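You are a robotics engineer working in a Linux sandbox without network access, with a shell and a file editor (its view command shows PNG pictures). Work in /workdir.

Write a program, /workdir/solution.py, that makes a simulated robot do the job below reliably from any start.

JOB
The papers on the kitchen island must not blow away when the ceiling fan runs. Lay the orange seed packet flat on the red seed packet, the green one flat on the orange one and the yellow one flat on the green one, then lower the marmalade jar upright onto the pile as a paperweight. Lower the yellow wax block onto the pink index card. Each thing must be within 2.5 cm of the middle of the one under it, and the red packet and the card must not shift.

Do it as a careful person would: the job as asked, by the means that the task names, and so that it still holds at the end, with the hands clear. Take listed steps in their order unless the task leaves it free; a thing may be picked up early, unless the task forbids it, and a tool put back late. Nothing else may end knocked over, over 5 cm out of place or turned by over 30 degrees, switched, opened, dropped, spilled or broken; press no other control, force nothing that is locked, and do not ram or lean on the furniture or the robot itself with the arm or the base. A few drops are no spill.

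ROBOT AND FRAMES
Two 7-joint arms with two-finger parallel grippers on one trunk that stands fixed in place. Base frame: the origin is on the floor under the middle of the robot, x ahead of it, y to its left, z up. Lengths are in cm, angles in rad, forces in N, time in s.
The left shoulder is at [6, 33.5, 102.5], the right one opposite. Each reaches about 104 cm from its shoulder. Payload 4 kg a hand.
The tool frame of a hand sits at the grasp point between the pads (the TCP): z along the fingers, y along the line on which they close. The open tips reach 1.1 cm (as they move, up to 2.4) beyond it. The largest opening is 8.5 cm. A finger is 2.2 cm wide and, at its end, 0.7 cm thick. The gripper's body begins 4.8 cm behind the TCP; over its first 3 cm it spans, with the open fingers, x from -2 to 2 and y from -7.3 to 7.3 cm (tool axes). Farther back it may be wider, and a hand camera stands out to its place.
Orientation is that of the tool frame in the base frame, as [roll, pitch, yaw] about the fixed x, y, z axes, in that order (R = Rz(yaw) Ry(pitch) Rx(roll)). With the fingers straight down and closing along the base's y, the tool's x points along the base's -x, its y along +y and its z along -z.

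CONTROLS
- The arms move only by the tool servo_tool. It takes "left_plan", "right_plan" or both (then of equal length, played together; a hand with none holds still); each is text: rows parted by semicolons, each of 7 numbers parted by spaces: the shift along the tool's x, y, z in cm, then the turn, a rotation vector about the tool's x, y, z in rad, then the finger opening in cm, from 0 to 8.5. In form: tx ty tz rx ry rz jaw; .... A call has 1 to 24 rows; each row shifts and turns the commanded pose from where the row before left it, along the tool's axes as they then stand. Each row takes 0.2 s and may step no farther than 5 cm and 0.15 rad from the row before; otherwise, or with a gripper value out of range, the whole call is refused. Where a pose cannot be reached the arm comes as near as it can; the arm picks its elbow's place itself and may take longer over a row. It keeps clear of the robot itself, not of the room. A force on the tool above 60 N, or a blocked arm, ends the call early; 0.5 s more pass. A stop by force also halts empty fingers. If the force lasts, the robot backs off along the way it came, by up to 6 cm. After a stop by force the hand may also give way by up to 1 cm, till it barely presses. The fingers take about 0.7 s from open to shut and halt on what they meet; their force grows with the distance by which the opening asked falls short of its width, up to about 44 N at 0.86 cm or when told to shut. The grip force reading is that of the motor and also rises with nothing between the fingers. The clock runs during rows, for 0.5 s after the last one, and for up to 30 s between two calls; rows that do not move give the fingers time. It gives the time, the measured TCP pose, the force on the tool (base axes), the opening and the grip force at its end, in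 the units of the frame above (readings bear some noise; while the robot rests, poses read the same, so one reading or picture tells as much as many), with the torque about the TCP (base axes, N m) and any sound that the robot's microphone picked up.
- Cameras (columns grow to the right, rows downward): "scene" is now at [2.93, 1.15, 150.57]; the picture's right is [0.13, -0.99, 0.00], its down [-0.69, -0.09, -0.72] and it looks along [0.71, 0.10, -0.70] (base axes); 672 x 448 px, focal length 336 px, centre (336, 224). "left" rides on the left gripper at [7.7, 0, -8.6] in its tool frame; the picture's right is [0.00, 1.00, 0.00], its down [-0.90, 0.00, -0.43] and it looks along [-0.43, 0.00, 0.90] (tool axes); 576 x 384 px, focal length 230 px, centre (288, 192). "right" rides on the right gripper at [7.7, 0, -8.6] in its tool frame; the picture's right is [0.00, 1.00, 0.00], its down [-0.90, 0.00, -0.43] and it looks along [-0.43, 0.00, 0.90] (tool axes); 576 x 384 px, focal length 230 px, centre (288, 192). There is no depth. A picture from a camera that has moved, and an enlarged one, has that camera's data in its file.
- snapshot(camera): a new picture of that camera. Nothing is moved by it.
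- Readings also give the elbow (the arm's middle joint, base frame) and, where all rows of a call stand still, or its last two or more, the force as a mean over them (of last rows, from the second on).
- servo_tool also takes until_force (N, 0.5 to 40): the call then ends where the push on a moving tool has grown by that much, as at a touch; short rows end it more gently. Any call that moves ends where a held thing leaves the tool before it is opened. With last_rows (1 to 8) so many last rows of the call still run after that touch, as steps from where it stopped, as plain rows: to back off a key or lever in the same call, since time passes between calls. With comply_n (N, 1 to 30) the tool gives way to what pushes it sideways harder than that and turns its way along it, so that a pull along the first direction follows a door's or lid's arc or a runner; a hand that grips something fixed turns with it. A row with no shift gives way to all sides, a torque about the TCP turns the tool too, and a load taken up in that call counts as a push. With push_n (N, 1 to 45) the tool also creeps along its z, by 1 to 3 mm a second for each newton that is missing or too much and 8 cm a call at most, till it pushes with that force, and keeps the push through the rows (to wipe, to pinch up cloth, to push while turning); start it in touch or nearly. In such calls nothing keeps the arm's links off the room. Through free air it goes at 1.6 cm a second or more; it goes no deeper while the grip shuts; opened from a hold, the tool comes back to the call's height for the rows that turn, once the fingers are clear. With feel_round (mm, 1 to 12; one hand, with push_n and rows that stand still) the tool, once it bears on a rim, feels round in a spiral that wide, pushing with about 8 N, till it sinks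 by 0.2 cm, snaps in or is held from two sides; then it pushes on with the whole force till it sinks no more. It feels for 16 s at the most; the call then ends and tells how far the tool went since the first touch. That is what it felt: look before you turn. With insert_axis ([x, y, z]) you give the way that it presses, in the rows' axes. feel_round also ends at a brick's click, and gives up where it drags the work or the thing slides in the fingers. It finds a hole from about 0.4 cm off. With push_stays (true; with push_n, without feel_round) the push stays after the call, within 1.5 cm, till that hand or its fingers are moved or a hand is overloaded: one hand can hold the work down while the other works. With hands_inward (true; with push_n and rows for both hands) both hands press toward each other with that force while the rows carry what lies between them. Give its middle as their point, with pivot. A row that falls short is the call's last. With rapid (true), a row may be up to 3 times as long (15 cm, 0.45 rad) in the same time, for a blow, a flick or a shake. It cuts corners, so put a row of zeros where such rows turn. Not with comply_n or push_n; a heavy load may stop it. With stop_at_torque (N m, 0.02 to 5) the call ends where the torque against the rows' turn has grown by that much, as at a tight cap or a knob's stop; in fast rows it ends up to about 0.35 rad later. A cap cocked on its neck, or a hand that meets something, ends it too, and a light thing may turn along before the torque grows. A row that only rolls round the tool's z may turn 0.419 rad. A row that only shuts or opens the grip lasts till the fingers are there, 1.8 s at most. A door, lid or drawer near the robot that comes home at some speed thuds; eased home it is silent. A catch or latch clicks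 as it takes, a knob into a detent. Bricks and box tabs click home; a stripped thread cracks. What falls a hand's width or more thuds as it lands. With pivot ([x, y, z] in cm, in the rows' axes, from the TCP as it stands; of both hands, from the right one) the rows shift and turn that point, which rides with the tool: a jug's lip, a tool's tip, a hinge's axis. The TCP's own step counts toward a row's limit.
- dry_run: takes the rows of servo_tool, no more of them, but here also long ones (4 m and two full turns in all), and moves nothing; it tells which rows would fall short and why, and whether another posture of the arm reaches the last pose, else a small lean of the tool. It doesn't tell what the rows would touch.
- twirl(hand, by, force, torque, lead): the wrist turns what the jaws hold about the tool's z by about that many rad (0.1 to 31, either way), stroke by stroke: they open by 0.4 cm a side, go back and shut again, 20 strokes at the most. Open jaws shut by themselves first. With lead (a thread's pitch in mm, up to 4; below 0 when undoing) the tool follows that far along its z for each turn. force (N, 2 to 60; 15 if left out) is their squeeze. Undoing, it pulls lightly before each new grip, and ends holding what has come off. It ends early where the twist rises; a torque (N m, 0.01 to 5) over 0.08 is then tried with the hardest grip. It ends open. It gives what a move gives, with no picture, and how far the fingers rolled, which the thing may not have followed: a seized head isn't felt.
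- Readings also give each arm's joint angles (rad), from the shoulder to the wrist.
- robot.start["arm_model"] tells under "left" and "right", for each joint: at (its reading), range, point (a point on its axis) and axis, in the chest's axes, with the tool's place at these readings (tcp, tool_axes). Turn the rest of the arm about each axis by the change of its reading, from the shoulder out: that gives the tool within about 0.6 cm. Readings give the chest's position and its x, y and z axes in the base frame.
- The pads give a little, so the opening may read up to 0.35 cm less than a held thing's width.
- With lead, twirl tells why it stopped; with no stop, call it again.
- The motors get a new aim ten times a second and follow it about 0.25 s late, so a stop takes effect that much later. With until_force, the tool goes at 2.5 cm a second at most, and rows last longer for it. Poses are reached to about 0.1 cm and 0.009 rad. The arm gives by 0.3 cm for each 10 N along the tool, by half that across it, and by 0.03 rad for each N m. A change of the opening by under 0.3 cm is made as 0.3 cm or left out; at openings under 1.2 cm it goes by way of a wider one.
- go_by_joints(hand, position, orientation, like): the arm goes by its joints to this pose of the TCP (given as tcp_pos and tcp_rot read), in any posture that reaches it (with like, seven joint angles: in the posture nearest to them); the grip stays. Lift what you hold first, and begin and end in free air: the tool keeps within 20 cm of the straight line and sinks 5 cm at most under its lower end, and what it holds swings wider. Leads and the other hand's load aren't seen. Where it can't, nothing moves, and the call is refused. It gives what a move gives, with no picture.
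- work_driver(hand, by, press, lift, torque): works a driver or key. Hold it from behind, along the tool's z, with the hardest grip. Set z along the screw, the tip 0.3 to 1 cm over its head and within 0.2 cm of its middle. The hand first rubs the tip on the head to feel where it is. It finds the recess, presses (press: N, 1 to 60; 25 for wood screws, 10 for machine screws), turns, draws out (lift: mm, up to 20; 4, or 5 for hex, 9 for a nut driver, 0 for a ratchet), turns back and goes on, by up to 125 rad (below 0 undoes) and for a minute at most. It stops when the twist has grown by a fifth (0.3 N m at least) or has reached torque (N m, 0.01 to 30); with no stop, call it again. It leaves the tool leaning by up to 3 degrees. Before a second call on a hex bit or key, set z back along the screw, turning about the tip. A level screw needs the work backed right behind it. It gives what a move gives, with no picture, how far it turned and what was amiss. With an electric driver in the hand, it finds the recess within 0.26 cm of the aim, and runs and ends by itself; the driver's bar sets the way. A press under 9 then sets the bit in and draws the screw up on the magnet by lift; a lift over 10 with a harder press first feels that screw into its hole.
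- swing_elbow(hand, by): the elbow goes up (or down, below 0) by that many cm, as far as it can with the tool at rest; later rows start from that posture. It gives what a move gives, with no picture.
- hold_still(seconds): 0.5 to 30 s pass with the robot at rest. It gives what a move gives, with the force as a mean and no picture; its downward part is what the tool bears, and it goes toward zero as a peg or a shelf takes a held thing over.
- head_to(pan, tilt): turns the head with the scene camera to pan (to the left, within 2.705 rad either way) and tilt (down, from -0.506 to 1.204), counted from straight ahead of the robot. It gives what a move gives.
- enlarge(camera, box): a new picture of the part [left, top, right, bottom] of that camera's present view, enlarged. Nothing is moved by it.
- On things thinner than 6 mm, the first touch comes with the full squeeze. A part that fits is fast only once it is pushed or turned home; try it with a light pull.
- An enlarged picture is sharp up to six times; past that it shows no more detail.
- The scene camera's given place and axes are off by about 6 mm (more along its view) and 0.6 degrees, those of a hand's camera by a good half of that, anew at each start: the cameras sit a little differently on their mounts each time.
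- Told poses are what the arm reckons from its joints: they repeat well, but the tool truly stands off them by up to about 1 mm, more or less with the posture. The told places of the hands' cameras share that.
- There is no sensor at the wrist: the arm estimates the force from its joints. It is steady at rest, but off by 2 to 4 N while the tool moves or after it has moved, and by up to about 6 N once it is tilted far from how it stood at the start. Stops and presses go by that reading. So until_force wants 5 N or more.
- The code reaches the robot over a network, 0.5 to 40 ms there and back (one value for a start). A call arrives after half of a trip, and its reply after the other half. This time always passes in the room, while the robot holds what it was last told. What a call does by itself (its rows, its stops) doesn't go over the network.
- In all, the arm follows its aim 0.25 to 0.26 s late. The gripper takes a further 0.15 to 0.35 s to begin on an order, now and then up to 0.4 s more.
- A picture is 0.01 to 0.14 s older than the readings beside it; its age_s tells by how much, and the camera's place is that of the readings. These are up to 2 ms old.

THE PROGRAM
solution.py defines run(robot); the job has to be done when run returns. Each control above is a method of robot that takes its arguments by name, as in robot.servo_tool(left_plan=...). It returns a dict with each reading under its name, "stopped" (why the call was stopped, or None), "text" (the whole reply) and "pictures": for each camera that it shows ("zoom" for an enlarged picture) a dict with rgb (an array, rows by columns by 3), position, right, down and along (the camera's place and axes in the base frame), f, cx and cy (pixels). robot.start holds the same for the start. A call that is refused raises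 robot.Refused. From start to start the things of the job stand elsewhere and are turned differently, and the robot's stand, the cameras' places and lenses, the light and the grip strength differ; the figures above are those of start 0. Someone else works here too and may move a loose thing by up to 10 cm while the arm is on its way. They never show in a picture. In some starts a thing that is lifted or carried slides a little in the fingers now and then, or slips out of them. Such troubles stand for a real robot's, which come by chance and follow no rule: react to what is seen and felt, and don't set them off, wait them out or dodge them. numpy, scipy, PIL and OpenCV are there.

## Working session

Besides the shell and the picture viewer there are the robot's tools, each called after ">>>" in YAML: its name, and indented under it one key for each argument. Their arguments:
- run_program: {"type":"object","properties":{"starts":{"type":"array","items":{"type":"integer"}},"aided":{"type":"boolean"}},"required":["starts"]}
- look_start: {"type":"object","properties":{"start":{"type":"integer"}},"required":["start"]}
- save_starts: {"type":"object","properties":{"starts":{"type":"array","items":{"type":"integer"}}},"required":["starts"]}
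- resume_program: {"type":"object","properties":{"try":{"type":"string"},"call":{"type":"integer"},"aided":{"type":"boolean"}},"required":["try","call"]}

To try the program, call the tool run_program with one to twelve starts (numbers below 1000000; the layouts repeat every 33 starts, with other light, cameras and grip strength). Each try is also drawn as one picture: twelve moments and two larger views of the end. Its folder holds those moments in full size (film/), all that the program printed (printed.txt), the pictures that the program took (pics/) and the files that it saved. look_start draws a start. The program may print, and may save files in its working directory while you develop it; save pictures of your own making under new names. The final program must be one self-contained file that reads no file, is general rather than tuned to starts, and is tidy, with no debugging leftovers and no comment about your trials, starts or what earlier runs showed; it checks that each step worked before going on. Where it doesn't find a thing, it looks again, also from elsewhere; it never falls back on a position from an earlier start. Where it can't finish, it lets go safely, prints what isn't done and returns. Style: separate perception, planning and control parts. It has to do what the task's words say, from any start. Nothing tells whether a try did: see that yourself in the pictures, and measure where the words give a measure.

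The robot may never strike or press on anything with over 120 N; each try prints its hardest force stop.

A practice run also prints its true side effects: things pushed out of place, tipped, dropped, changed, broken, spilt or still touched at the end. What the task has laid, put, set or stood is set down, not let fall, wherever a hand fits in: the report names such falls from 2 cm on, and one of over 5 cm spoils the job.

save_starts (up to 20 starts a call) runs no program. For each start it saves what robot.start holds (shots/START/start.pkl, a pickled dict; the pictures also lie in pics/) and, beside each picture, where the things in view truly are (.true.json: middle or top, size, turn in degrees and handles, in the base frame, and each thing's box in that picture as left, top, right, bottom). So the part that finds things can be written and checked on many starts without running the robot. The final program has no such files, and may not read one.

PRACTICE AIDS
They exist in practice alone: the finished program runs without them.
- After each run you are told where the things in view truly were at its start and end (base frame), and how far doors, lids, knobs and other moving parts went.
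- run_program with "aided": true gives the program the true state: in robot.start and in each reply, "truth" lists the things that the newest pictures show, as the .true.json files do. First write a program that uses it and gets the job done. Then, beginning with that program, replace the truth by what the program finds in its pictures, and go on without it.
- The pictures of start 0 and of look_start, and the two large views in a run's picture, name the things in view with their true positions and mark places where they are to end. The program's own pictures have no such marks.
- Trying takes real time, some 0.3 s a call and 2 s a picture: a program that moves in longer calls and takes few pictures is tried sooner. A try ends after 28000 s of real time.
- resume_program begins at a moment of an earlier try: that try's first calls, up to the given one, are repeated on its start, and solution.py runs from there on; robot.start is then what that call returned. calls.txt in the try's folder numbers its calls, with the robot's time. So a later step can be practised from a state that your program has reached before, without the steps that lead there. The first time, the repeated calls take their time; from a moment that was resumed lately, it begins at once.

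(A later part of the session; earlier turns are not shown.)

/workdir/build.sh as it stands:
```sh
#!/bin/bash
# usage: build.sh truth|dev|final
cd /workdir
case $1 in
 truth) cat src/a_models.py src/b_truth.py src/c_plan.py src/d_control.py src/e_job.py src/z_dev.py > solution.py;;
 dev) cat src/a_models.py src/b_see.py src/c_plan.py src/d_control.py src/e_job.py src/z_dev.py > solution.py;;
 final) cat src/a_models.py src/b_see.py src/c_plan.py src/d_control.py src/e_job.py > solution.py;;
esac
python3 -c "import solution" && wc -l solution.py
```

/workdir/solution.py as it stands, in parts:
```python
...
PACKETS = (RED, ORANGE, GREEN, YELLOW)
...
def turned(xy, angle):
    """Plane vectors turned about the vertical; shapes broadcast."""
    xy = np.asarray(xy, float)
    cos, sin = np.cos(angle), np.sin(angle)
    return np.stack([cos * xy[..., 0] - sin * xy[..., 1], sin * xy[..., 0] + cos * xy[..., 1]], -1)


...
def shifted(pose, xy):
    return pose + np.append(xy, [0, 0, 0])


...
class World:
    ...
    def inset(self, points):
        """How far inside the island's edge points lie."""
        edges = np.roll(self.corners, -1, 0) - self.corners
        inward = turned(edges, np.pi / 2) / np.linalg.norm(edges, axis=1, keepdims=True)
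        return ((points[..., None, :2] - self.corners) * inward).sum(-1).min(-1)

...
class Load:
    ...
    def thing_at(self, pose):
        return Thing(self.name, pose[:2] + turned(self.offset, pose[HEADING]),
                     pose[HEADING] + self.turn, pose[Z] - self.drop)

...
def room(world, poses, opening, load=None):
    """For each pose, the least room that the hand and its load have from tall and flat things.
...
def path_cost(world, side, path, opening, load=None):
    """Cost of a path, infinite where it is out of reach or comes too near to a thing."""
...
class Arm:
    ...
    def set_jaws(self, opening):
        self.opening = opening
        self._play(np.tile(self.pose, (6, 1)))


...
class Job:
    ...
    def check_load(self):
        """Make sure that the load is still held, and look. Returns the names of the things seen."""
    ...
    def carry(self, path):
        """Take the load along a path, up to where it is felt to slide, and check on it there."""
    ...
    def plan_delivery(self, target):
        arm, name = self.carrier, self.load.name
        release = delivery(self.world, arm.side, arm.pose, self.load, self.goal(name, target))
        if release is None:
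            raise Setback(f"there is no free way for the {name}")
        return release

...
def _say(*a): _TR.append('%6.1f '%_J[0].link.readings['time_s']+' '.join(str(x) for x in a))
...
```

```bash
cd /workdir; export OMP_NUM_THREADS=1; time python3 offplan.py move 6 > tmp/move.txt; grep -c . tmp/move.txt; grep "IMPASSE\|LOOP\|HIGH\|NOPATH\|SLIDE\|PUSH\|spot\|TIGHT0\|TIGHT-\| [0-9][0-9]s\|NOVANT" tmp/move.txt | cut -c1-260
```

```text
198
1/0 0s ora l c3.1 t25 o-3 NOVANT| gre l c1.7 t15 o0 v10| yel r c3.4 t35 o1 v6| mar l c3.1 t45 o0 NOVANT| wax r c1.0 t0 o0 v4|
2/0 0s ora l c2.0 t0 o5 NOVANT| gre l c1.7 t20 o0 v4| yel l c0.8 t0 o0 v4| mar l c2.3 t35 o0 v6| wax r c1.8 t30 o0 v4|
6/0 0s ora l c0.7 t0 o0 v4| gre l c0.6 t0 o0 v4| TIGHT0.8 TIGHT0.8 yel l c7.4 t30 o-3 v6| mar l c1.1 t15 o0 v4| wax r c1.2 t15 o0 v4|
15/0 1s ora l c1.1 t0 o1 v4| gre l c1.1 t10 o0 v4| yel r c3.4 t10 o0 HIGH4.6 v4| mar r c1.0 t10 o0 v4| wax r c1.3 t0 o0 v4|
22/0 0s ora l c0.8 t0 o0 v4| gre l c1.7 t25 o0 v4| yel r c1.8 t25 o0 v10| mar l c3.5 t45 o0 NOVANT| wax r c0.7 t0 o0 v4|
28/0 0s ora l c1.1 t10 o0 v4| (None) mar>spot l c1.3 t35 o0| gre l c2.2 t35 o0 v6| yel r c1.8 t30 o0 v6| mar l c1.9 t35 o0 v8| wax r c0.9 t0 o0 v4|
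6/1 0s ora l c0.7 t0 o0 v4| gre l c0.6 t0 o0 v4| TIGHT0.8 TIGHT0.8 yel r c7.4 t35 o-5 v8| mar l c1.1 t15 o0 v4| wax r c1.2 t15 o0 v4|
15/1 1s ora l c1.1 t0 o1 v4| gre l c1.1 t10 o0 v4| yel r c3.5 t15 o0 HIGH4.6 v6| mar r c1.0 t10 o0 v4| wax r c1.3 t0 o0 v4|
22/1 0s ora l c0.8 t0 o0 v4| gre l c2.4 t35 o0 v4| yel r c2.0 t15 o0 v8| mar l c3.5 t45 o0 NOVANT| wax r c0.7 t0 o0 v4|
24/1 0s ora l c0.5 t0 o0 v4| gre l c1.5 t15 o0 v4| TIGHT0.8 TIGHT1.0 yel l c5.5 t25 o-4 v4| mar l c1.0 t10 o0 v0| wax r c1.5 t15 o0 v4|
27/1 0s ora l c1.3 t0 o0 v4| gre l c1.7 t10 o0 v6| yel r c2.5 t25 o0 v6| mar l c2.6 t35 o0 NOVANT| wax l c2.1 t30 o0 v4|
28/1 0s ora l c0.8 t0 o0 v4| (None) mar>spot l c1.3 t35 o0| gre l c2.2 t35 o0 v6| yel r c1.8 t30 o0 v6| mar l c1.9 t35 o0 v8| wax r c0.9 t0 o0 v4|
31/1 1s ora l c1.2 t0 o1 v4| gre l c1.1 t0 o1 v4| yel l c3.6 t0 o0 HIGH4.6 v6| mar l c0.6 t0 o0 v0| wax l c0.5 t0 o0 v4|
2/2 0s ora l c2.0 t0 o5 NOVANT| gre l c1.2 t15 o0 v4| yel l c0.8 t0 o0 v4| mar l c2.3 t35 o0 v6| wax r c2.3 t35 o0 v4|
6/2 0s ora l c0.7 t0 o0 v4| gre l c0.6 t0 o0 v4| TIGHT0.8 TIGHT0.8 yel l c7.4 t30 o-3 v6| mar l c1.1 t15 o0 v4| wax r c1.2 t15 o0 v4|
15/2 1s ora l c1.1 t0 o1 v4| gre l c1.1 t10 o0 v4| yel r c3.2 t0 o0 HIGH4.6 v4| mar r c1.0 t10 o0 v4| wax r c1.3 t0 o0 v4|
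22/2 0s ora l c0.8 t0 o0 v4| gre l c2.4 t35 o0 v4| yel r c1.8 t25 o0 v10| mar l c3.5 t45 o0 NOVANT| wax r c0.6 t0 o0 v4|
25/2 3s (16.8) mar>spot l c0.1 t0 o-0| ora l c0.8 t0 o0 v4| gre l c0.7 t0 o0 v4| yel l c0.9 t0 o-1 v4| mar r c0.5 t0 o0 v4| wax r c1.3 t0 o0 v4|
28/2 0s ora l c0.8 t0 o0 v4| (None) mar>spot l c1.3 t35 o0| gre l c2.2 t35 o0 v6| yel r c1.8 t30 o0 v6| mar l c1.9 t35 o0 v8| wax r c0.9 t0 o0 v4|
29/2 1s TIGHT0.6 TIGHT0.6 ora r c2.8 t15 o0 v6| TIGHT0.4 TIGHT0.4 gre l c2.7 t15 o0 v6| TIGHT0.4 TIGHT0.4 yel r c2.7 t10 o0 v4| mar r c1.3 t20 o0 v4| wax r c1.1 t0 o0 v4|
2/3 0s ora l c2.0 t0 o5 NOVANT| gre l c1.6 t25 o0 v4| yel l c0.8 t0 o0 v4| mar l c2.3 t35 o0 v6| wax r c1.8 t30 o0 v4|
6/3 0s ora l c0.8 t0 o0 v4| gre l c0.7 t0 o0 v4| TIGHT0.8 TIGHT0.8 yel r c6.4 t35 o-5 v6| mar l c1.1 t15 o0 v0| wax r c1.2 t15 o0 v4|
12/3 0s ora l c1.0 t0 o0 v4| gre l c2.0 t25 o0 v6| yel r c2.9 t0 o5 NOVANT| mar r c0.9 t10 o0 v0| wax r c0.6 t0 o0 v4|
15/3 1s ora l c1.2 t0 o1 v4| gre l c1.1 t10 o0 v4| yel r c3.5 t15 o0 HIGH4.6 v6| mar r c1.0 t10 o0 v4| wax r c1.3 t0 o0 v4|
22/3 0s ora l c0.8 t0 o0 v4| gre l c2.4 t35 o0 v4| yel r c1.8 t25 o0 v10| mar l c2.7 t35 o0 NOVANT| wax r c0.7 t0 o0 v4|
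25/3 1s TIGHT0.6 ora l c4.8 t0 o-2 NOVANT| TIGHT0.4 TIGHT0.6 gre r c2.4 t15 o0 v4| TIGHT0.6 yel l c3.0 t0 o-3 NOVANT| mar l c0.6 t0 o0 v4| wax r c1.3 t0 o0 v4|
28/3 0s ora l c1.0 t0 o1 v4| (None) mar>spot l c1.3 t35 o0| gre l c2.2 t35 o0 v6| yel r c1.8 t30 o0 v6| mar l c1.9 t35 o0 v8| wax r c1.0 t0 o0 v4|
2/4 0s ora l c2.0 t0 o5 NOVANT| gre l c1.1 t15 o0 v4| yel l c0.8 t0 o0 v4| mar l c2.3 t35 o0 v6| wax r c1.8 t30 o0 v4|
6/4 0s ora l c0.8 t0 o0 v4| gre l c0.7 t0 o0 v4| TIGHT0.8 TIGHT0.8 yel r c6.4 t35 o-5 v6| mar l c1.1 t15 o0 v0| wax r c1.2 t15 o0 v4|
9/4 0s ora l c0.7 t0 o0 v4| TIGHT0.5 TIGHT0.5 gre l c4.7 t20 o-5 v6| yel l c1.9 t25 o0 v4| mar l c1.0 t10 o0 v4| wax r c1.5 t10 o0 v4|
15/4 1s ora l c1.1 t0 o1 v4| gre l c1.1 t10 o0 v4| yel r c3.5 t15 o0 HIGH4.6 v6| mar r c1.0 t10 o0 v4| wax r c1.2 t0 o0 v4|
22/4 0s ora l c0.8 t0 o0 v4| gre l c2.4 t35 o0 v4| yel r c1.8 t25 o0 v10| mar l c3.5 t45 o0 NOVANT| wax r c0.7 t0 o0 v4|
25/4 3s (16.4) mar>spot l c1.0 t0 o-0| ora l c0.6 t0 o0 v4| gre l c0.7 t0 o0 v4| yel l c0.5 t0 o0 v4| mar r c0.7 t0 o0 v0| wax r c1.3 t0 o0 v4|
28/4 0s ora l c1.0 t0 o1 v4| (None) mar>spot l c1.3 t35 o0| gre l c2.2 t35 o0 v6| yel r c1.8 t30 o0 v6| mar l c1.9 t35 o0 v8| wax r c1.0 t0 o0 v4|
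2/5 0s ora l c2.0 t0 o5 NOVANT| gre l c1.2 t15 o0 v4| yel l c0.8 t0 o0 v4| mar l c2.3 t35 o0 v6| wax r c2.2 t35 o0 v4|
6/5 0s ora l c0.8 t0 o0 v4| gre l c0.7 t0 o0 v4| TIGHT0.8 TIGHT0.8 yel r c6.4 t35 o-5 v6| mar l c1.1 t15 o0 v0| wax r c1.2 t15 o0 v4|
15/5 0s ora l c0.8 t0 o0 v4| gre l c1.1 t10 o0 v4| yel r c2.9 t15 o0 HIGH4.6 v6| mar r c1.3 t20 o0 v4| wax r c1.3 t0 o0 v4|
22/5 0s ora l c0.8 t0 o0 v4| gre l c2.4 t35 o0 v4| yel r c2.0 t25 o0 v10| mar l c3.5 t45 o0 NOVANT| wax r c1.2 t10 o0 v4|
23/5 0s ora l c1.0 t0 o0 v4| gre l c0.9 t0 o0 v4| yel r c2.8 t0 o0 HIGH4.6 v4| mar r c1.6 t25 o0 v4| wax r c1.0 t0 o0 v4|
26/5 0s TIGHT0.4 TIGHT0.4 ora l c3.2 t20 o0 v6| TIGHT0.4 TIGHT0.4 gre l c2.3 t15 o0 v4| TIGHT0.4 TIGHT0.4 yel r c3.7 t15 o0 v6| mar l c1.1 t15 o0 v4| wax r c0.9 t0 o0 v4|
real	2m44.721s
user	5m24.518s
sys	0m0.713s
```

```bash
cd /workdir; export OMP_NUM_THREADS=1; time python3 offplan.py drop 4 > tmp/drop.txt; grep -c . tmp/drop.txt; cut -c1-260 tmp/drop.txt | sed 's/ v[0-9]*|/|/g; s/ t[0-9]* o[-0-9]*//g'
```

```text
132
0/0 0s ora r c2.1| gre l c2.7| yel r c2.6| DROP[4.2 0.1] yel r c4.5 v6 up| mar l c2.8| wax r c1.1|
1/0 0s ora l c3.2| gre l c1.6| DROP[-8.1  5.1] gre l c1.0| yel r c2.8| mar l c3.1| wax r c1.0|
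2/0 0s ora l c2.0 NOVANT| gre l c1.2| yel l c0.8| DROP[ 3.8 -2.2] yel l c1.2| mar l c2.3| wax r c1.8|
3/0 0s ora l c2.2| gre l c1.5| yel l c4.8| DROP[ 1.4 -3.6] yel l c3.3 v4 up| mar l c1.5| wax r c5.6|
4/0 0s ora l c1.1| gre l c2.1| yel l c1.6| DROP[-2.6  5.5] yel r c4.9| mar r c1.5| wax r c5.6|
5/0 0s ora l c0.6| gre l c1.9| TIGHT1.3 TIGHT1.2 yel l c3.3| DROP[-1.7  1.7] yel l c1.7 v4 up| mar l c1.5| wax r c1.2|
6/0 0s ora l c0.8| gre l c0.7| DROP[-4.6  1.1] gre l c1.3| TIGHT0.8 TIGHT0.8 yel r c6.4| mar l c1.1| wax r c1.2|
7/0 0s ora l c1.2| gre l c1.0| yel r c1.1| DROP[ 4.6 -7.9] yel r c1.8| mar l c1.8| wax r c2.4|
8/0 0s ora l c1.2| gre l c1.2| yel l c2.0| DROP[-7.5  6.5] yel l c1.2| mar l c2.8| wax r c1.2|
9/0 1s ora l c0.7| gre l c5.4| DROP[-0.7 -4.2] PUSH2.0 gre l c1.8 NOVANT| yel l c1.9| mar l c1.2| wax r c1.5|
10/0 0s ora l c0.8| gre l c1.4| yel r c2.3| DROP[ 3.2 -1.7] yel l c2.2| mar l c1.7| wax r c2.2|
11/0 0s ora l c2.6| DROP[-1.4 -5.8] ora l c3.3| gre l c2.5| yel r c3.6| mar l c2.5| wax r c5.2|
12/0 0s ora l c1.0| gre l c2.1| DROP[-7.1  6.4] gre l c1.2| yel r c4.3| mar r c0.6| wax r c0.6|
13/0 0s ora l c1.4| gre l c1.9| yel r c3.5| DROP[8.2 3.4] yel l c1.7| mar r c2.7| wax r c2.0|
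14/0 0s ora l c1.0| DROP[-0.4 -4.9] ora l c3.0 v6 up| gre l c0.9| yel l c0.7| mar l c0.6| wax r c0.7|
15/0 1s ora l c1.1| gre l c1.1| yel r c3.5 HIGH4.6| DROP[-8.5 -0. ] yel l c0.7| mar r c1.0| wax r c1.3|
16/0 1s ora l c2.2| gre l c1.2| DROP[-1.2  5.3] PUSH2.0 gre l c3.3| yel r c3.4| mar l c1.8| wax l c0.7|
17/0 0s ora l c1.1| gre l c1.3| yel r c1.9| DROP[-3.2 -0.5] yel l c1.8 v4 up| mar r c2.4| wax r c1.5|
18/0 0s ora l c1.0| gre l c0.9| yel l c2.6| DROP[-7.5  2.1] yel l c0.6| mar l c1.7| wax r c2.4|
19/0 0s ora l c0.7| gre r c3.7| DROP[-0.5  9.4] gre r c2.1| yel r c0.7| mar l c1.2| wax r c1.1|
20/0 0s ora l c2.3| gre l c1.2| TIGHT1.4 TIGHT1.4 yel r c2.9| DROP[3.7 4.3] yel l c3.0| mar l c1.9| wax r c5.6|
21/0 0s ora r c0.5| DROP[ 0.8 -6.8] ora l c5.8| gre l c1.3| yel r c1.0| mar r c1.4| wax r c0.6|
22/0 0s ora l c0.8| gre l c2.4| yel r c1.8| DROP[3.5 0.6] yel l c1.8| mar l c3.5 NOVANT| wax r c0.7|
23/0 0s ora l c1.0| DROP[7.1 0.1] ora r c3.0 v6 up| gre l c0.9| yel r c2.6| mar r c1.6| wax r c0.8|
24/0 0s ora l c0.5| gre l c1.5| DROP[-2.6 -4.6] gre l c3.1 NOVANT| yel l c2.8| mar l c1.0| wax r c1.5|
25/0 3s (16.4) mar>spot l c1.0| ora l c0.6| gre l c0.7| DROP[0.1 2. ] gre r c2.0 v4 up| yel l c0.5| mar r c0.7| wax r c1.3|
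26/0 0s ora l c2.3| gre l c1.9| yel r c3.4| DROP[-0.8 -8.5] yel l c5.2| mar l c1.1| wax r c0.9|
27/0 0s ora l c1.2| DROP[-4.1  1.9] ora r c1.8| gre l c1.7| yel r c2.4| mar l c2.4| wax l c2.6|
28/0 0s ora l c1.0| (None) mar>spot l c1.3| gre l c2.2| DROP[ 4.6 -7.9] gre l c2.3| yel r c1.8| mar l c1.9| wax r c0.9|
29/0 0s ora l c1.3| gre l c2.1| yel r c1.9| DROP[-5.2  3.1] yel l c1.3| mar r c1.3| wax r c1.1|
30/0 0s ora l c3.8| DROP[ 5.4 -0.5] ora r c1.0| gre r c1.9| yel r c1.2| mar r c1.5| wax r c1.2|
31/0 0s ora l c0.9| gre l c0.9| DROP[ 1.8 -1.8] gre l c1.8 v4 up| yel l c2.4| mar l c0.7| wax l c0.5|
32/0 0s ora l c0.8| gre l c1.7| yel r c1.5| DROP[-3.9  5.3] yel l c1.9 NOVANT| mar l c1.0| wax r c1.6|
0/1 1s ora r c2.1| gre l c2.7| yel r c2.6| DROP[-1.3  6.7] PUSH3.5 yel l c3.4| mar l c2.8| wax r c1.1|
1/1 0s ora l c3.2| DROP[3.5 3.4] ora l c1.6| gre l c1.6| yel r c2.8| mar l c3.1| wax r c1.0|
2/1 0s ora l c2.0 NOVANT| gre l c1.2| DROP[ 6. -3.] gre l c0.8| yel l c0.8| mar l c2.3| wax r c1.8|
3/1 0s ora l c2.2| gre l c1.5| DROP[2.8 2.6] gre l c2.6 v4 up| yel l c4.8| mar l c1.5| wax r c5.6|
4/1 0s ora l c1.1| gre l c2.1| yel l c1.6| DROP[-7.4  1.2] yel l c0.7| mar r c1.5| wax r c5.6|
5/1 0s ora l c0.6| DROP[9.3 3.5] ora l c0.6| gre l c1.9| TIGHT1.3 TIGHT1.2 yel l c3.3| mar l c1.5| wax r c1.2|
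6/1 0s ora l c0.8| gre l c0.7| DROP[0.9 2.1] gre l c2.1 v4 up| TIGHT0.8 TIGHT0.8 yel r c6.4| mar l c1.1| wax r c1.2|
7/1 0s ora l c1.2| DROP[5.6 2. ] ora l c1.3| gre l c1.0| yel r c1.1| mar l c1.8| wax r c2.4|
8/1 0s ora l c1.2| DROP[-9.1 -1.3] ora l c1.2| gre l c1.2| yel l c2.0| mar l c2.8| wax r c1.2|
9/1 0s ora l c0.7| gre l c5.4| DROP[ 6.7 -5.6] gre l c0.6| yel l c1.9| mar l c1.2| wax r c1.5|
10/1 0s ora l c0.8| gre l c1.4| DROP[ 4.3 -4.3] gre l c2.0| yel r c2.3| mar l c1.7| wax r c2.2|
11/1 0s ora l c2.6| gre l c2.2| DROP[-2.6 -2.1] gre l c2.6 v4 up| yel r c3.1| mar l c2.5| wax r c5.2|
12/1 0s ora l c1.0| DROP[-0.4 -2.6] ora l c1.8 v4 up| gre l c2.1| yel r c4.3| mar r c0.6| wax r c0.6|
13/1 0s ora l c1.4| DROP[-1.4  2.9] ora l c1.9 NOVANT| gre l c1.9| yel r c3.5| mar r c2.7| wax r c2.0|
14/1 0s ora l c1.0| DROP[-2.9  1.2] ora l c1.8 v4 up| gre l c0.9| yel l c0.7| mar l c0.6| wax r c0.7|
15/1 1s ora l c1.1| gre l c1.1| DROP[-1.2 -6.7] gre l c5.7| yel r c3.5 HIGH4.6| mar r c1.0| wax r c1.3|
16/1 0s ora l c2.2| DROP[0.2 9. ] ora l c1.4| gre l c1.2| yel r c3.4| mar l c1.8| wax l c0.7|
17/1 0s ora l c1.1| DROP[-2.9 -1.5] ora l c1.6| gre l c1.3| yel r c1.9| mar r c2.4| wax r c1.5|
18/1 0s ora l c1.0| gre l c0.9| DROP[-9.1  2.7] gre l c0.7| yel l c2.6| mar l c1.7| wax r c2.4|
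19/1 0s ora l c0.7| gre r c3.7| DROP[ 5.2 -5.9] gre r c1.6| yel r c0.7| mar l c1.2| wax r c1.1|
20/1 0s ora l c2.3| DROP[-1.7  1.7] ora l c2.2 v4 up| gre l c1.2| TIGHT1.4 TIGHT1.4 yel r c2.9| mar l c2.0| wax r c5.6|
21/1 0s ora r c0.5| DROP[ 3.5 -2.7] ora r c1.6| gre l c1.3| yel r c1.0| mar r c1.4| wax r c0.6|
22/1 0s ora l c0.8| gre l c2.4| yel r c1.8| DROP[ 2.4 -1. ] yel l c1.7 v4 up| mar l c3.5 NOVANT| wax r c0.7|
23/1 0s ora l c1.0| DROP[1.9 1.5] ora r c1.7 v4 up| gre l c0.9| yel r c2.6| mar r c1.6| wax r c0.8|
24/1 0s ora l c0.5| gre l c1.5| yel l c2.8| DROP[6.5 5.2] yel l c2.2| mar l c1.0| wax r c1.5|
25/1 3s (16.4) mar>spot l c1.0| ora l c0.6| gre l c0.7| DROP[-5.4  2.5] gre r c1.0| yel r c0.5| mar r c0.7| wax r c1.3|
26/1 0s ora l c2.3| DROP[ 0.5 -9.5] ora l c2.5| gre l c2.4| yel r c3.4| mar l c1.1| wax r c0.9|
27/1 0s ora l c1.2| gre l c1.7| DROP[-2.6 -2.6] gre l c1.8 v4 up| yel r c2.4| mar l c2.4| wax l c2.6|
28/1 0s ora l c1.0| (None) mar>spot l c1.3| gre l c2.2| yel r c1.8| DROP[-5.6  1.3] yel l c1.3| mar l c1.9| wax r c0.9|
29/1 0s ora l c1.3| gre l c2.1| DROP[-2.   3.3] gre r c1.8 v4 up| yel r c1.9| mar r c1.3| wax r c1.1|
30/1 0s ora l c3.8| gre r c1.9| yel r c1.2| DROP[0.4 2.6] yel r c1.7 v4 up| mar r c1.5| wax r c1.2|
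31/1 1s ora l c0.9| gre l c0.9| DROP[-1.2 -6.7] PUSH2.0 gre r c1.9| yel l c2.4| mar l c0.7| wax l c0.5|
32/1 1s ora l c0.8| gre l c1.7| yel r c1.5| DROP[ 0.6 -8.4] PUSH5.0 yel l c1.3| mar l c1.0| wax r c1.6|
0/2 0s ora r c2.1| DROP[ 7.3 -0.3] ora r c3.4| gre l c2.7| yel r c2.6| mar l c2.8| wax r c1.1|
1/2 1s ora l c3.2| DROP[0.4 6.3] PUSH2.0 ora l c2.3| gre l c1.6| yel r c2.8| mar l c3.1| wax r c1.0|
2/2 0s ora l c2.0 NOVANT| DROP[ 4.8 -2.8] ora l c1.3| gre l c1.2| yel l c0.8| mar l c2.3| wax r c1.8|
3/2 0s ora l c2.2| DROP[4.7 0.4] ora l c3.5| gre l c2.0| yel l c5.0| mar l c1.5| wax r c5.6|
4/2 0s ora l c1.1| gre l c2.1| yel l c1.6| DROP[-2.   0.5] yel l c1.8 v4 up| mar r c1.5| wax r c5.6|
5/2 0s ora l c0.6| gre l c1.9| DROP[ 2.6 -2.8] gre l c1.8 v4 up| TIGHT1.3 TIGHT1.2 yel l c3.3| mar l c1.5| wax r c1.2|
6/2 0s ora l c0.8| gre l c0.7| DROP[2.7 4.3] gre l c2.2| TIGHT0.8 TIGHT0.8 yel r c6.4| mar l c1.1| wax r c1.2|
7/2 0s ora l c1.2| DROP[ 5.7 -1.7] ora l c1.0| gre l c1.0| yel r c1.1| mar l c1.8| wax r c2.4|
8/2 1s ora l c1.2| gre l c1.2| yel l c2.0| DROP[-0.6  7.4] PUSH2.0 yel l c3.8| mar l c2.8| wax r c1.2|
9/2 0s ora l c0.7| gre l c5.4| yel l c1.9| DROP[ 2.8 -6.1] yel l c1.9| mar l c1.2| wax r c1.5|
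10/2 0s ora l c0.8| DROP[-7.2 -2. ] ora l c0.5| gre l c1.4| yel r c2.3| mar l c1.7| wax r c2.2|
11/2 0s ora l c2.6| DROP[-0.8  5. ] ora l c3.7| gre l c2.5| yel r c3.6| mar l c2.5| wax r c5.2|
12/2 0s ora l c1.0| DROP[-1.1 -4.2] ora r c7.4| gre l c2.6| TIGHT1.4 yel r c4.0| mar r c0.6| wax r c0.6|
13/2 0s ora l c1.4| DROP[4.4 2.7] ora r c1.5| gre l c1.9| yel r c3.5| mar r c2.7| wax r c2.0|
14/2 0s ora l c1.0| DROP[5.4 0.2] ora l c1.5| gre l c0.9| yel l c0.7| mar l c0.6| wax r c0.7|
15/2 1s ora l c1.1| gre l c1.1| yel r c3.5 HIGH4.6| DROP[0.4 2.3] yel l c1.9 v4 up| mar r c1.0| wax r c1.3|
16/2 0s ora l c2.2| gre l c1.2| yel r c3.4| DROP[ 5.1 -5.3] yel l c2.6| mar l c1.8| wax l c0.7|
17/2 1s ora l c1.1| gre l c1.3| yel r c1.9| DROP[-1.6 -7.6] SLIDE2.0 yel r c3.9| mar r c2.4| wax r c1.5|
18/2 0s ora l c1.0| gre l c0.9| DROP[6.6 1.5] gre l c1.1| yel l c2.6| mar l c1.7| wax r c2.4|
19/2 0s ora l c0.7| DROP[ 2.7 -3.4] ora r c2.2 v4 up| gre r c3.7| yel r c0.7| mar l c1.2| wax r c1.1|
20/2 0s ora l c2.3| gre l c1.2| TIGHT1.4 TIGHT1.4 yel r c2.9| DROP[ 3.4 -0. ] yel l c2.4| mar l c1.9| wax r c5.6|
21/2 0s ora r c0.5| gre l c1.3| DROP[ 4.1 -0.4] gre l c1.6| yel r c1.0| mar r c1.4| wax r c0.6|
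22/2 1s ora l c0.8| gre l c2.4| DROP[-0.8 -7.6] PUSH2.0 gre l c1.7| yel r c1.8| mar l c3.5 NOVANT| wax r c0.7|
23/2 0s ora l c1.0| gre l c0.9| DROP[-4.1 -3.4] gre r c1.6| yel r c2.6| mar r c1.6| wax r c0.8|
24/2 0s ora l c0.5| gre l c1.5| yel l c2.8| DROP[-0.9 -3.9] yel l c2.5 v4 up| mar l c1.0| wax r c1.5|
25/2 3s (16.4) mar>spot l c1.0| ora l c0.6| gre l c0.7| yel l c0.5| DROP[4.2 3.5] yel l c1.8| mar r c0.7| wax r c1.3|
26/2 2s ora l c2.3| gre l c1.9| yel r c3.4| DROP[ 0.6 -5.3] PUSH3.5 yel l c2.5 NOVANT| mar l c1.1| wax r c0.9|
27/2 0s ora l c1.2| gre l c1.7| DROP[-5.9  0.5] gre l c1.3| yel r c2.4| mar l c2.4| wax l c2.6|
28/2 0s ora l c1.0| (None) mar>spot l c1.3| gre l c2.2| DROP[-5.4 -1.3] gre l c1.3| yel r c1.8| mar l c1.9| wax r c0.9|
29/2 0s ora l c1.3| gre l c2.1| DROP[-5.2  7.8] (None) mar>spot l c1.7| gre r c1.8| yel r c1.9| mar l c1.3| wax r c1.1|
30/2 0s ora l c3.8| gre r c1.9| DROP[ 5.  -3.6] gre l c1.6| yel r c1.2| mar r c1.5| wax r c1.2|
31/2 0s ora l c0.9| DROP[-2.8  8.5] ora l c2.7| gre l c0.9| yel l c2.4| mar l c0.7| wax l c0.5|
32/2 0s ora l c0.8| gre l c1.7| DROP[-7.1 -2. ] gre r c2.3| yel r c1.5| mar l c1.0| wax r c1.6|
0/3 0s ora r c2.1| DROP[-4.8  4.3] ora r c2.1| gre l c2.7| yel r c2.6| mar l c2.8| wax r c1.1|
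1/3 0s ora l c3.2| DROP[8.3 3.7] ora l c0.6| gre l c1.6| yel r c2.8| mar l c3.1| wax r c1.0|
2/3 0s ora l c2.0 NOVANT| gre l c1.2| yel l c0.8| DROP[5.6 5.3] yel l c1.4| mar l c2.3| wax r c1.8|
3/3 1s ora l c2.2| gre l c1.5| DROP[ 2.2 -4.9] PUSH7.5 gre l c6.9| yel l c4.8| mar l c1.5| wax r c5.6|
4/3 0s ora l c1.1| gre l c2.1| yel l c1.6| DROP[2.8 2.4] yel l c1.7| mar r c1.5| wax r c5.6|
5/3 0s ora l c0.6| DROP[-1.7 -2. ] ora l c1.8 v4 up| gre l c1.9| TIGHT1.3 TIGHT1.2 yel l c3.3| mar l c1.5| wax r c1.2|
6/3 0s ora l c0.8| gre l c0.7| TIGHT0.8 TIGHT0.8 yel r c6.4| DROP[0.9 4.3] yel l c2.9 v4 up| mar l c1.1| wax r c1.2|
7/3 0s ora l c1.2| gre l c1.0| yel r c1.1| DROP[-2.2 -7. ] yel l c8.7| mar l c1.8| wax r c2.4|
8/3 0s ora l c1.2| gre l c1.2| DROP[-8.1  1.2] gre l c1.1| yel l c2.0| mar l c2.8| wax r c1.2|
9/3 0s ora l c0.7| gre l c5.4| DROP[1.5 2. ] gre l c1.9 v4 up| yel l c1.9| mar l c1.2| wax r c1.5|
10/3 0s ora l c0.8| DROP[ 4.6 -8.5] ora l c3.4| gre l c1.4| yel r c2.3| mar l c1.7| wax r c2.2|
11/3 1s ora l c2.6| gre l c2.2| DROP[ 0.3 -6.5] PUSH3.5 gre l c2.6| yel r c3.1| mar l c2.5| wax r c5.2|
12/3 0s ora l c1.0| DROP[ 1.5 -4.7] ora l c6.7| gre l c2.1| yel r c4.3| mar r c0.6| wax r c0.6|
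13/3 0s ora l c1.4| DROP[5.6 0.9] ora l c2.1| gre l c1.9| yel r c3.5| mar r c2.7| wax r c2.0|
14/3 1s ora l c1.0| gre l c0.9| DROP[ 1.9 -7.5] PUSH2.0 gre l c1.9| yel r c0.7| mar l c0.6| wax r c0.7|
15/3 1s ora l c1.1| gre l c1.1| DROP[-8.9  1.5] gre l c0.9| yel r c3.5 HIGH4.6| mar r c1.0| wax r c1.3|
16/3 0s ora l c2.2| DROP[-0.   2.4] ora l c1.7 v4 up| gre l c1.2| yel r c3.4| mar l c1.8| wax l c0.7|
17/3 0s ora l c1.1| DROP[ 3.7 -0. ] ora l c2.0| gre l c1.3| yel r c1.9| mar r c2.4| wax r c1.5|
18/3 0s ora l c1.0| DROP[2.3 7.8] ora l c2.3| gre l c0.9| yel l c2.6| mar l c1.7| wax r c2.4|
19/3 0s ora l c0.7| gre r c3.7| yel r c0.7| DROP[-1.5  8.8] SLIDE2.0 yel r c0.6| mar l c1.2| wax r c1.1|
20/3 0s ora l c2.3| DROP[-3.2  6.9] (None) gre>spot l c1.4| ora l c2.1| gre l c1.3| TIGHT1.4 TIGHT1.4 yel r c2.9| mar l c2.0| wax r c5.6|
21/3 0s ora r c0.5| gre l c1.3| DROP[-9.2 -1. ] gre l c0.7| yel r c1.0| mar r c1.4| wax r c0.6|
22/3 0s ora l c0.8| DROP[4.3 5.1] ora r c3.8| gre l c2.4| yel r c1.8| mar l c3.5 NOVANT| wax r c0.7|
23/3 0s ora l c1.0| gre l c0.9| yel r c2.6| DROP[ 8.1 -3. ] yel l c0.9| mar r c1.6| wax r c0.8|
24/3 0s ora l c0.5| gre l c1.5| DROP[ 6.4 -1.6] gre l c1.8| yel l c2.8| mar l c1.0| wax r c1.5|
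25/3 3s (16.4) mar>spot l c1.0| ora l c0.6| DROP[-0.9 -5. ] PUSH2.0 ora l c1.8 NOVANT| gre l c0.7| yel l c0.5| mar r c0.7| wax r c1.3|
26/3 0s ora l c2.3| DROP[ 4.8 -2.7] ora l c3.5 v4 up| gre l c2.4| yel r c3.4| mar l c1.1| wax r c0.9|
27/3 0s ora l c1.2| gre l c1.7| DROP[ 3.6 -1.3] gre l c1.5| yel r c2.4| mar l c2.4| wax l c2.6|
28/3 0s ora l c1.0| DROP[ 2.7 -4.3] ora l c2.5| (None) mar>spot l c1.3| gre l c2.2| yel r c1.8| mar l c1.9| wax r c0.9|
29/3 0s ora l c1.3| gre l c2.1| yel r c1.9| DROP[4.  1.2] yel l c1.3| mar r c1.3| wax r c1.1|
30/3 0s ora l c3.8| gre r c1.9| DROP[ 3.  -8.9] gre l c2.3| yel r c1.2| mar r c1.5| wax r c1.2|
31/3 0s ora l c0.9| DROP[-4.   2.6] ora l c1.9 v4 up| gre l c0.9| yel l c2.4| mar l c0.7| wax l c0.5|
32/3 1s ora l c0.8| gre l c1.7| DROP[-0.4  8.1] SLIDE2.0 gre l c1.5| yel r c1.5| mar l c1.0| wax r c1.6|
real	2m24.125s
user	4m41.816s
sys	0m2.119s
```

```bash
cd /workdir; cat > tmp/faults_drop.py <<'E'
_sb=Job.sight_base
_dropped=set()
def _sight(s,base):
    name=s.load.name; arm=s.carrier
    if name in PACKETS and name not in _dropped:
        _dropped.add(name)
        rng=np.random.default_rng(int(abs(s.link.robot.start['left_tcp_pos'][0]*1000+s.link.robot.start['right_tcp_pos'][1]*77))+PACKETS.index(name))
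        rel=s.plan_delivery(base)
        for _ in range(100):
            off=turned([rng.uniform(2.6,8),0],rng.uniform(0,7)); pose=shifted(rel.path[-1],off); pose[3]+=rng.normal()*.15
            if s.world.inset(s.load.thing_at(pose).xy)>5 and room(s.world,pose[None],8.5,s.load)[0][0]>2.5 and np.isfinite(path_cost(s.world,arm.side,[rel.path[-1],pose],8.5,s.load)): break
        s.carry(rel.path); s.carry([pose]); o=arm.opening; arm.set_jaws(8.5); arm.set_jaws(o)
        _say('FAULT drop',name,turned(off,-s.world.things[base].yaw)); s.check_load()
    return _sb(s,base)
Job.sight_base=_sight
E
cat > tmp/inject.sh <<'E'
#!/bin/bash
cd /workdir; ./build.sh dev >/dev/null
python3 - "$1" <<'P'
import sys
s=open('solution.py').read().replace('#FAULTS',open(sys.argv[1]).read()); open('solution.py','w').write(s)
P
python3 -c "import solution"
E
chmod +x tmp/inject.sh; tmp/inject.sh tmp/faults_drop.py; grep -c FAULT solution.py
```

```text
1
```

>>> run_program:
  starts: [0,9,14,16,21,26]

```text
start 0: the program ran to its end; ended at 356 s after 233 calls; force stops 0; side effects: none; picture: runs/015_start0/film.png
truly, at the start (base frame, cm): carrot seed packet middle [58.0, 21.4, 88.2], turned -90.0 degrees; tomato seed packet middle [82.9, -1.1, 88.2], turned 104.0 degrees; bean seed packet middle [84.0, 20.3, 88.2], turned -90.0 degrees; corn seed packet middle [81.6, -22.1, 88.2], turned -90.0 degrees; marmalade jar middle [90.0, 32.8, 92.7], turned -55.0 degrees; beeswax block middle [62.2, -16.3, 89.3], turned -168.0 degrees; batch card middle [58.9, 9.2, 88.1], turned -140.0 degrees
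truly, at the end (base frame, cm): carrot seed packet middle [82.8, -1.0, 88.6], turned -76.0 degrees; tomato seed packet middle [83.1, -1.1, 88.2], turned 104.0 degrees; bean seed packet middle [82.8, -1.0, 89.0], turned -76.0 degrees; corn seed packet middle [82.7, -1.4, 89.4], turned -75.0 degrees; marmalade jar middle [82.5, -1.4, 94.3], turned -69.0 degrees; beeswax block middle [58.9, 9.2, 89.5], turned -140.0 degrees; batch card middle [58.9, 9.2, 88.1], turned -140.0 degrees
Setback: the orange packet slipped out of the fingers
Setback: the green packet slipped out of the fingers
Setback: the green packet slipped out of the fingers
Setback: the yellow packet slipped out of the fingers

start 9: the program ran to its end; ended at 308 s after 209 calls; force stops 0; side effects: none; picture: runs/015_start9/film.png
truly, at the start (base frame, cm): carrot seed packet middle [62.1, 50.0, 88.2], turned -90.0 degrees; tomato seed packet middle [52.8, 32.9, 88.2], turned -109.0 degrees; bean seed packet middle [77.5, 35.7, 88.2], turned -90.0 degrees; corn seed packet middle [78.0, 6.0, 88.2], turned -90.0 degrees; marmalade jar middle [75.0, 24.9, 92.7], turned 99.0 degrees; beeswax block middle [72.3, -13.2, 89.3], turned 164.0 degrees; batch card middle [48.7, 0.9, 88.1], turned 74.0 degrees
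truly, at the end (base frame, cm): carrot seed packet middle [53.5, 33.5, 88.6], turned -106.0 degrees; tomato seed packet middle [52.8, 32.9, 88.2], turned -109.0 degrees; bean seed packet middle [53.3, 33.5, 89.0], turned -105.0 degrees; corn seed packet middle [53.0, 33.6, 89.4], turned -105.0 degrees; marmalade jar middle [53.2, 33.5, 94.3], turned 104.0 degrees; beeswax block middle [48.6, 0.8, 89.5], turned -106.0 degrees; batch card middle [48.7, 0.9, 88.1], turned 74.0 degrees
Setback: the orange packet slipped out of the fingers
Setback: the green packet slipped out of the fingers
Setback: the orange packet is not to be seen where it was
Setback: the yellow packet slipped out of the fingers

start 14: the program ran to its end; ended at 324 s after 221 calls; force stops 0; side effects: none; picture: runs/015_start14/film.png
truly, at the start (base frame, cm): carrot seed packet middle [28.3, 36.6, 88.2], turned -90.0 degrees; tomato seed packet middle [31.7, 12.0, 88.2], turned 107.0 degrees; bean seed packet middle [54.0, 35.0, 88.2], turned -90.0 degrees; corn seed packet middle [48.6, -7.7, 88.2], turned -90.0 degrees; marmalade jar middle [49.4, 9.3, 92.7], turned 108.0 degrees; beeswax block middle [43.0, -27.4, 89.3], turned -97.0 degrees; batch card middle [31.2, -18.4, 88.1], turned -79.0 degrees
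truly, at the end (base frame, cm): carrot seed packet middle [31.9, 11.9, 88.6], turned -73.0 degrees; tomato seed packet middle [31.7, 12.0, 88.2], turned 107.0 degrees; bean seed packet middle [31.8, 12.0, 89.0], turned -72.0 degrees; corn seed packet middle [31.5, 12.2, 89.4], turned -72.0 degrees; marmalade jar middle [31.6, 11.8, 94.3], turned 108.0 degrees; beeswax block middle [31.2, -18.7, 89.5], turned -79.0 degrees; batch card middle [31.2, -18.4, 88.1], turned -79.0 degrees
Setback: the orange packet slipped out of the fingers
Setback: the green packet slipped out of the fingers
Setback: the yellow packet slipped out of the fingers

start 16: the program ran to its end; ended at 340 s after 230 calls; force stops 0; side effects: none; picture: runs/015_start16/film.png
truly, at the start (base frame, cm): carrot seed packet middle [78.2, 37.1, 88.2], turned -90.0 degrees; tomato seed packet middle [54.5, 33.4, 88.2], turned -155.0 degrees; bean seed packet middle [67.9, 56.3, 88.2], turned -90.0 degrees; corn seed packet middle [84.2, -7.8, 88.2], turned -90.0 degrees; marmalade jar middle [82.7, 27.0, 92.7], turned 29.0 degrees; beeswax block middle [52.4, -10.7, 89.3], turned 159.0 degrees; batch card middle [53.7, 18.2, 88.1], turned 172.0 degrees
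truly, at the end (base frame, cm): carrot seed packet middle [54.5, 33.3, 88.6], turned -154.0 degrees; tomato seed packet middle [54.6, 33.4, 88.2], turned -155.0 degrees; bean seed packet middle [54.7, 33.2, 89.0], turned -154.0 degrees; corn seed packet middle [54.8, 33.2, 89.4], turned -154.0 degrees; marmalade jar middle [54.6, 33.1, 94.3], turned 30.0 degrees; beeswax block middle [53.9, 18.2, 89.5], turned 171.0 degrees; batch card middle [53.7, 18.2, 88.1], turned 172.0 degrees
Setback: the orange packet slipped out of the fingers
Setback: the green packet slipped out of the fingers
Setback: the yellow packet slipped out of the fingers

start 21: the program ran to its end; ended at 313 s after 224 calls; force stops 0; side effects: none; picture: runs/015_start21/film.png
truly, at the start (base frame, cm): carrot seed packet middle [54.4, 8.8, 88.2], turned -90.0 degrees; tomato seed packet middle [56.4, -1.3, 88.2], turned 98.0 degrees; bean seed packet middle [76.0, 17.2, 88.2], turned -90.0 degrees; corn seed packet middle [66.7, -31.5, 88.2], turned -90.0 degrees; marmalade jar middle [78.0, -23.4, 92.7], turned -150.0 degrees; beeswax block middle [47.0, -39.1, 89.3], turned 48.0 degrees; batch card middle [45.8, -22.5, 88.1], turned -143.0 degrees
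truly, at the end (base frame, cm): carrot seed packet middle [56.3, -1.4, 88.6], turned -81.0 degrees; tomato seed packet middle [56.5, -1.3, 88.2], turned 98.0 degrees; bean seed packet middle [56.3, -1.5, 89.0], turned -82.0 degrees; corn seed packet middle [57.0, -1.5, 89.4], turned -82.0 degrees; marmalade jar middle [57.0, -1.6, 94.3], turned -150.0 degrees; beeswax block middle [45.9, -22.5, 89.5], turned 37.0 degrees; batch card middle [45.8, -22.5, 88.1], turned -143.0 degrees
Setback: the orange packet slipped out of the fingers
Setback: the green packet slipped out of the fingers
Setback: the yellow packet slipped out of the fingers

start 26: the program ran to its end; ended at 352 s after 241 calls; force stops 0; side effects: none; picture: runs/015_start26/film.png
truly, at the start (base frame, cm): carrot seed packet middle [65.7, 28.7, 88.2], turned -90.0 degrees; tomato seed packet middle [57.5, 6.9, 88.2], turned -7.0 degrees; bean seed packet middle [78.3, 21.8, 88.2], turned -90.0 degrees; corn seed packet middle [77.3, -28.0, 88.2], turned -90.0 degrees; marmalade jar middle [69.0, 4.9, 92.7], turned -74.0 degrees; beeswax block middle [48.4, -26.0, 89.3], turned 69.0 degrees; batch card middle [63.4, -17.7, 88.1], turned -157.0 degrees
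truly, at the end (base frame, cm): carrot seed packet middle [57.5, 6.8, 88.6], turned -150.0 degrees; tomato seed packet middle [57.6, 6.8, 88.2], turned -7.0 degrees; bean seed packet middle [57.2, 6.7, 89.0], turned -149.0 degrees; corn seed packet middle [57.0, 6.5, 89.4], turned 165.0 degrees; marmalade jar middle [56.9, 6.7, 94.3], turned -75.0 degrees; beeswax block middle [63.4, -17.8, 89.5], turned 23.0 degrees; batch card middle [63.4, -17.7, 88.1], turned -157.0 degrees
Setback: the orange packet slipped out of the fingers
Setback: the green packet slipped out of the fingers
Setback: the yellow packet slipped out of the fingers
```

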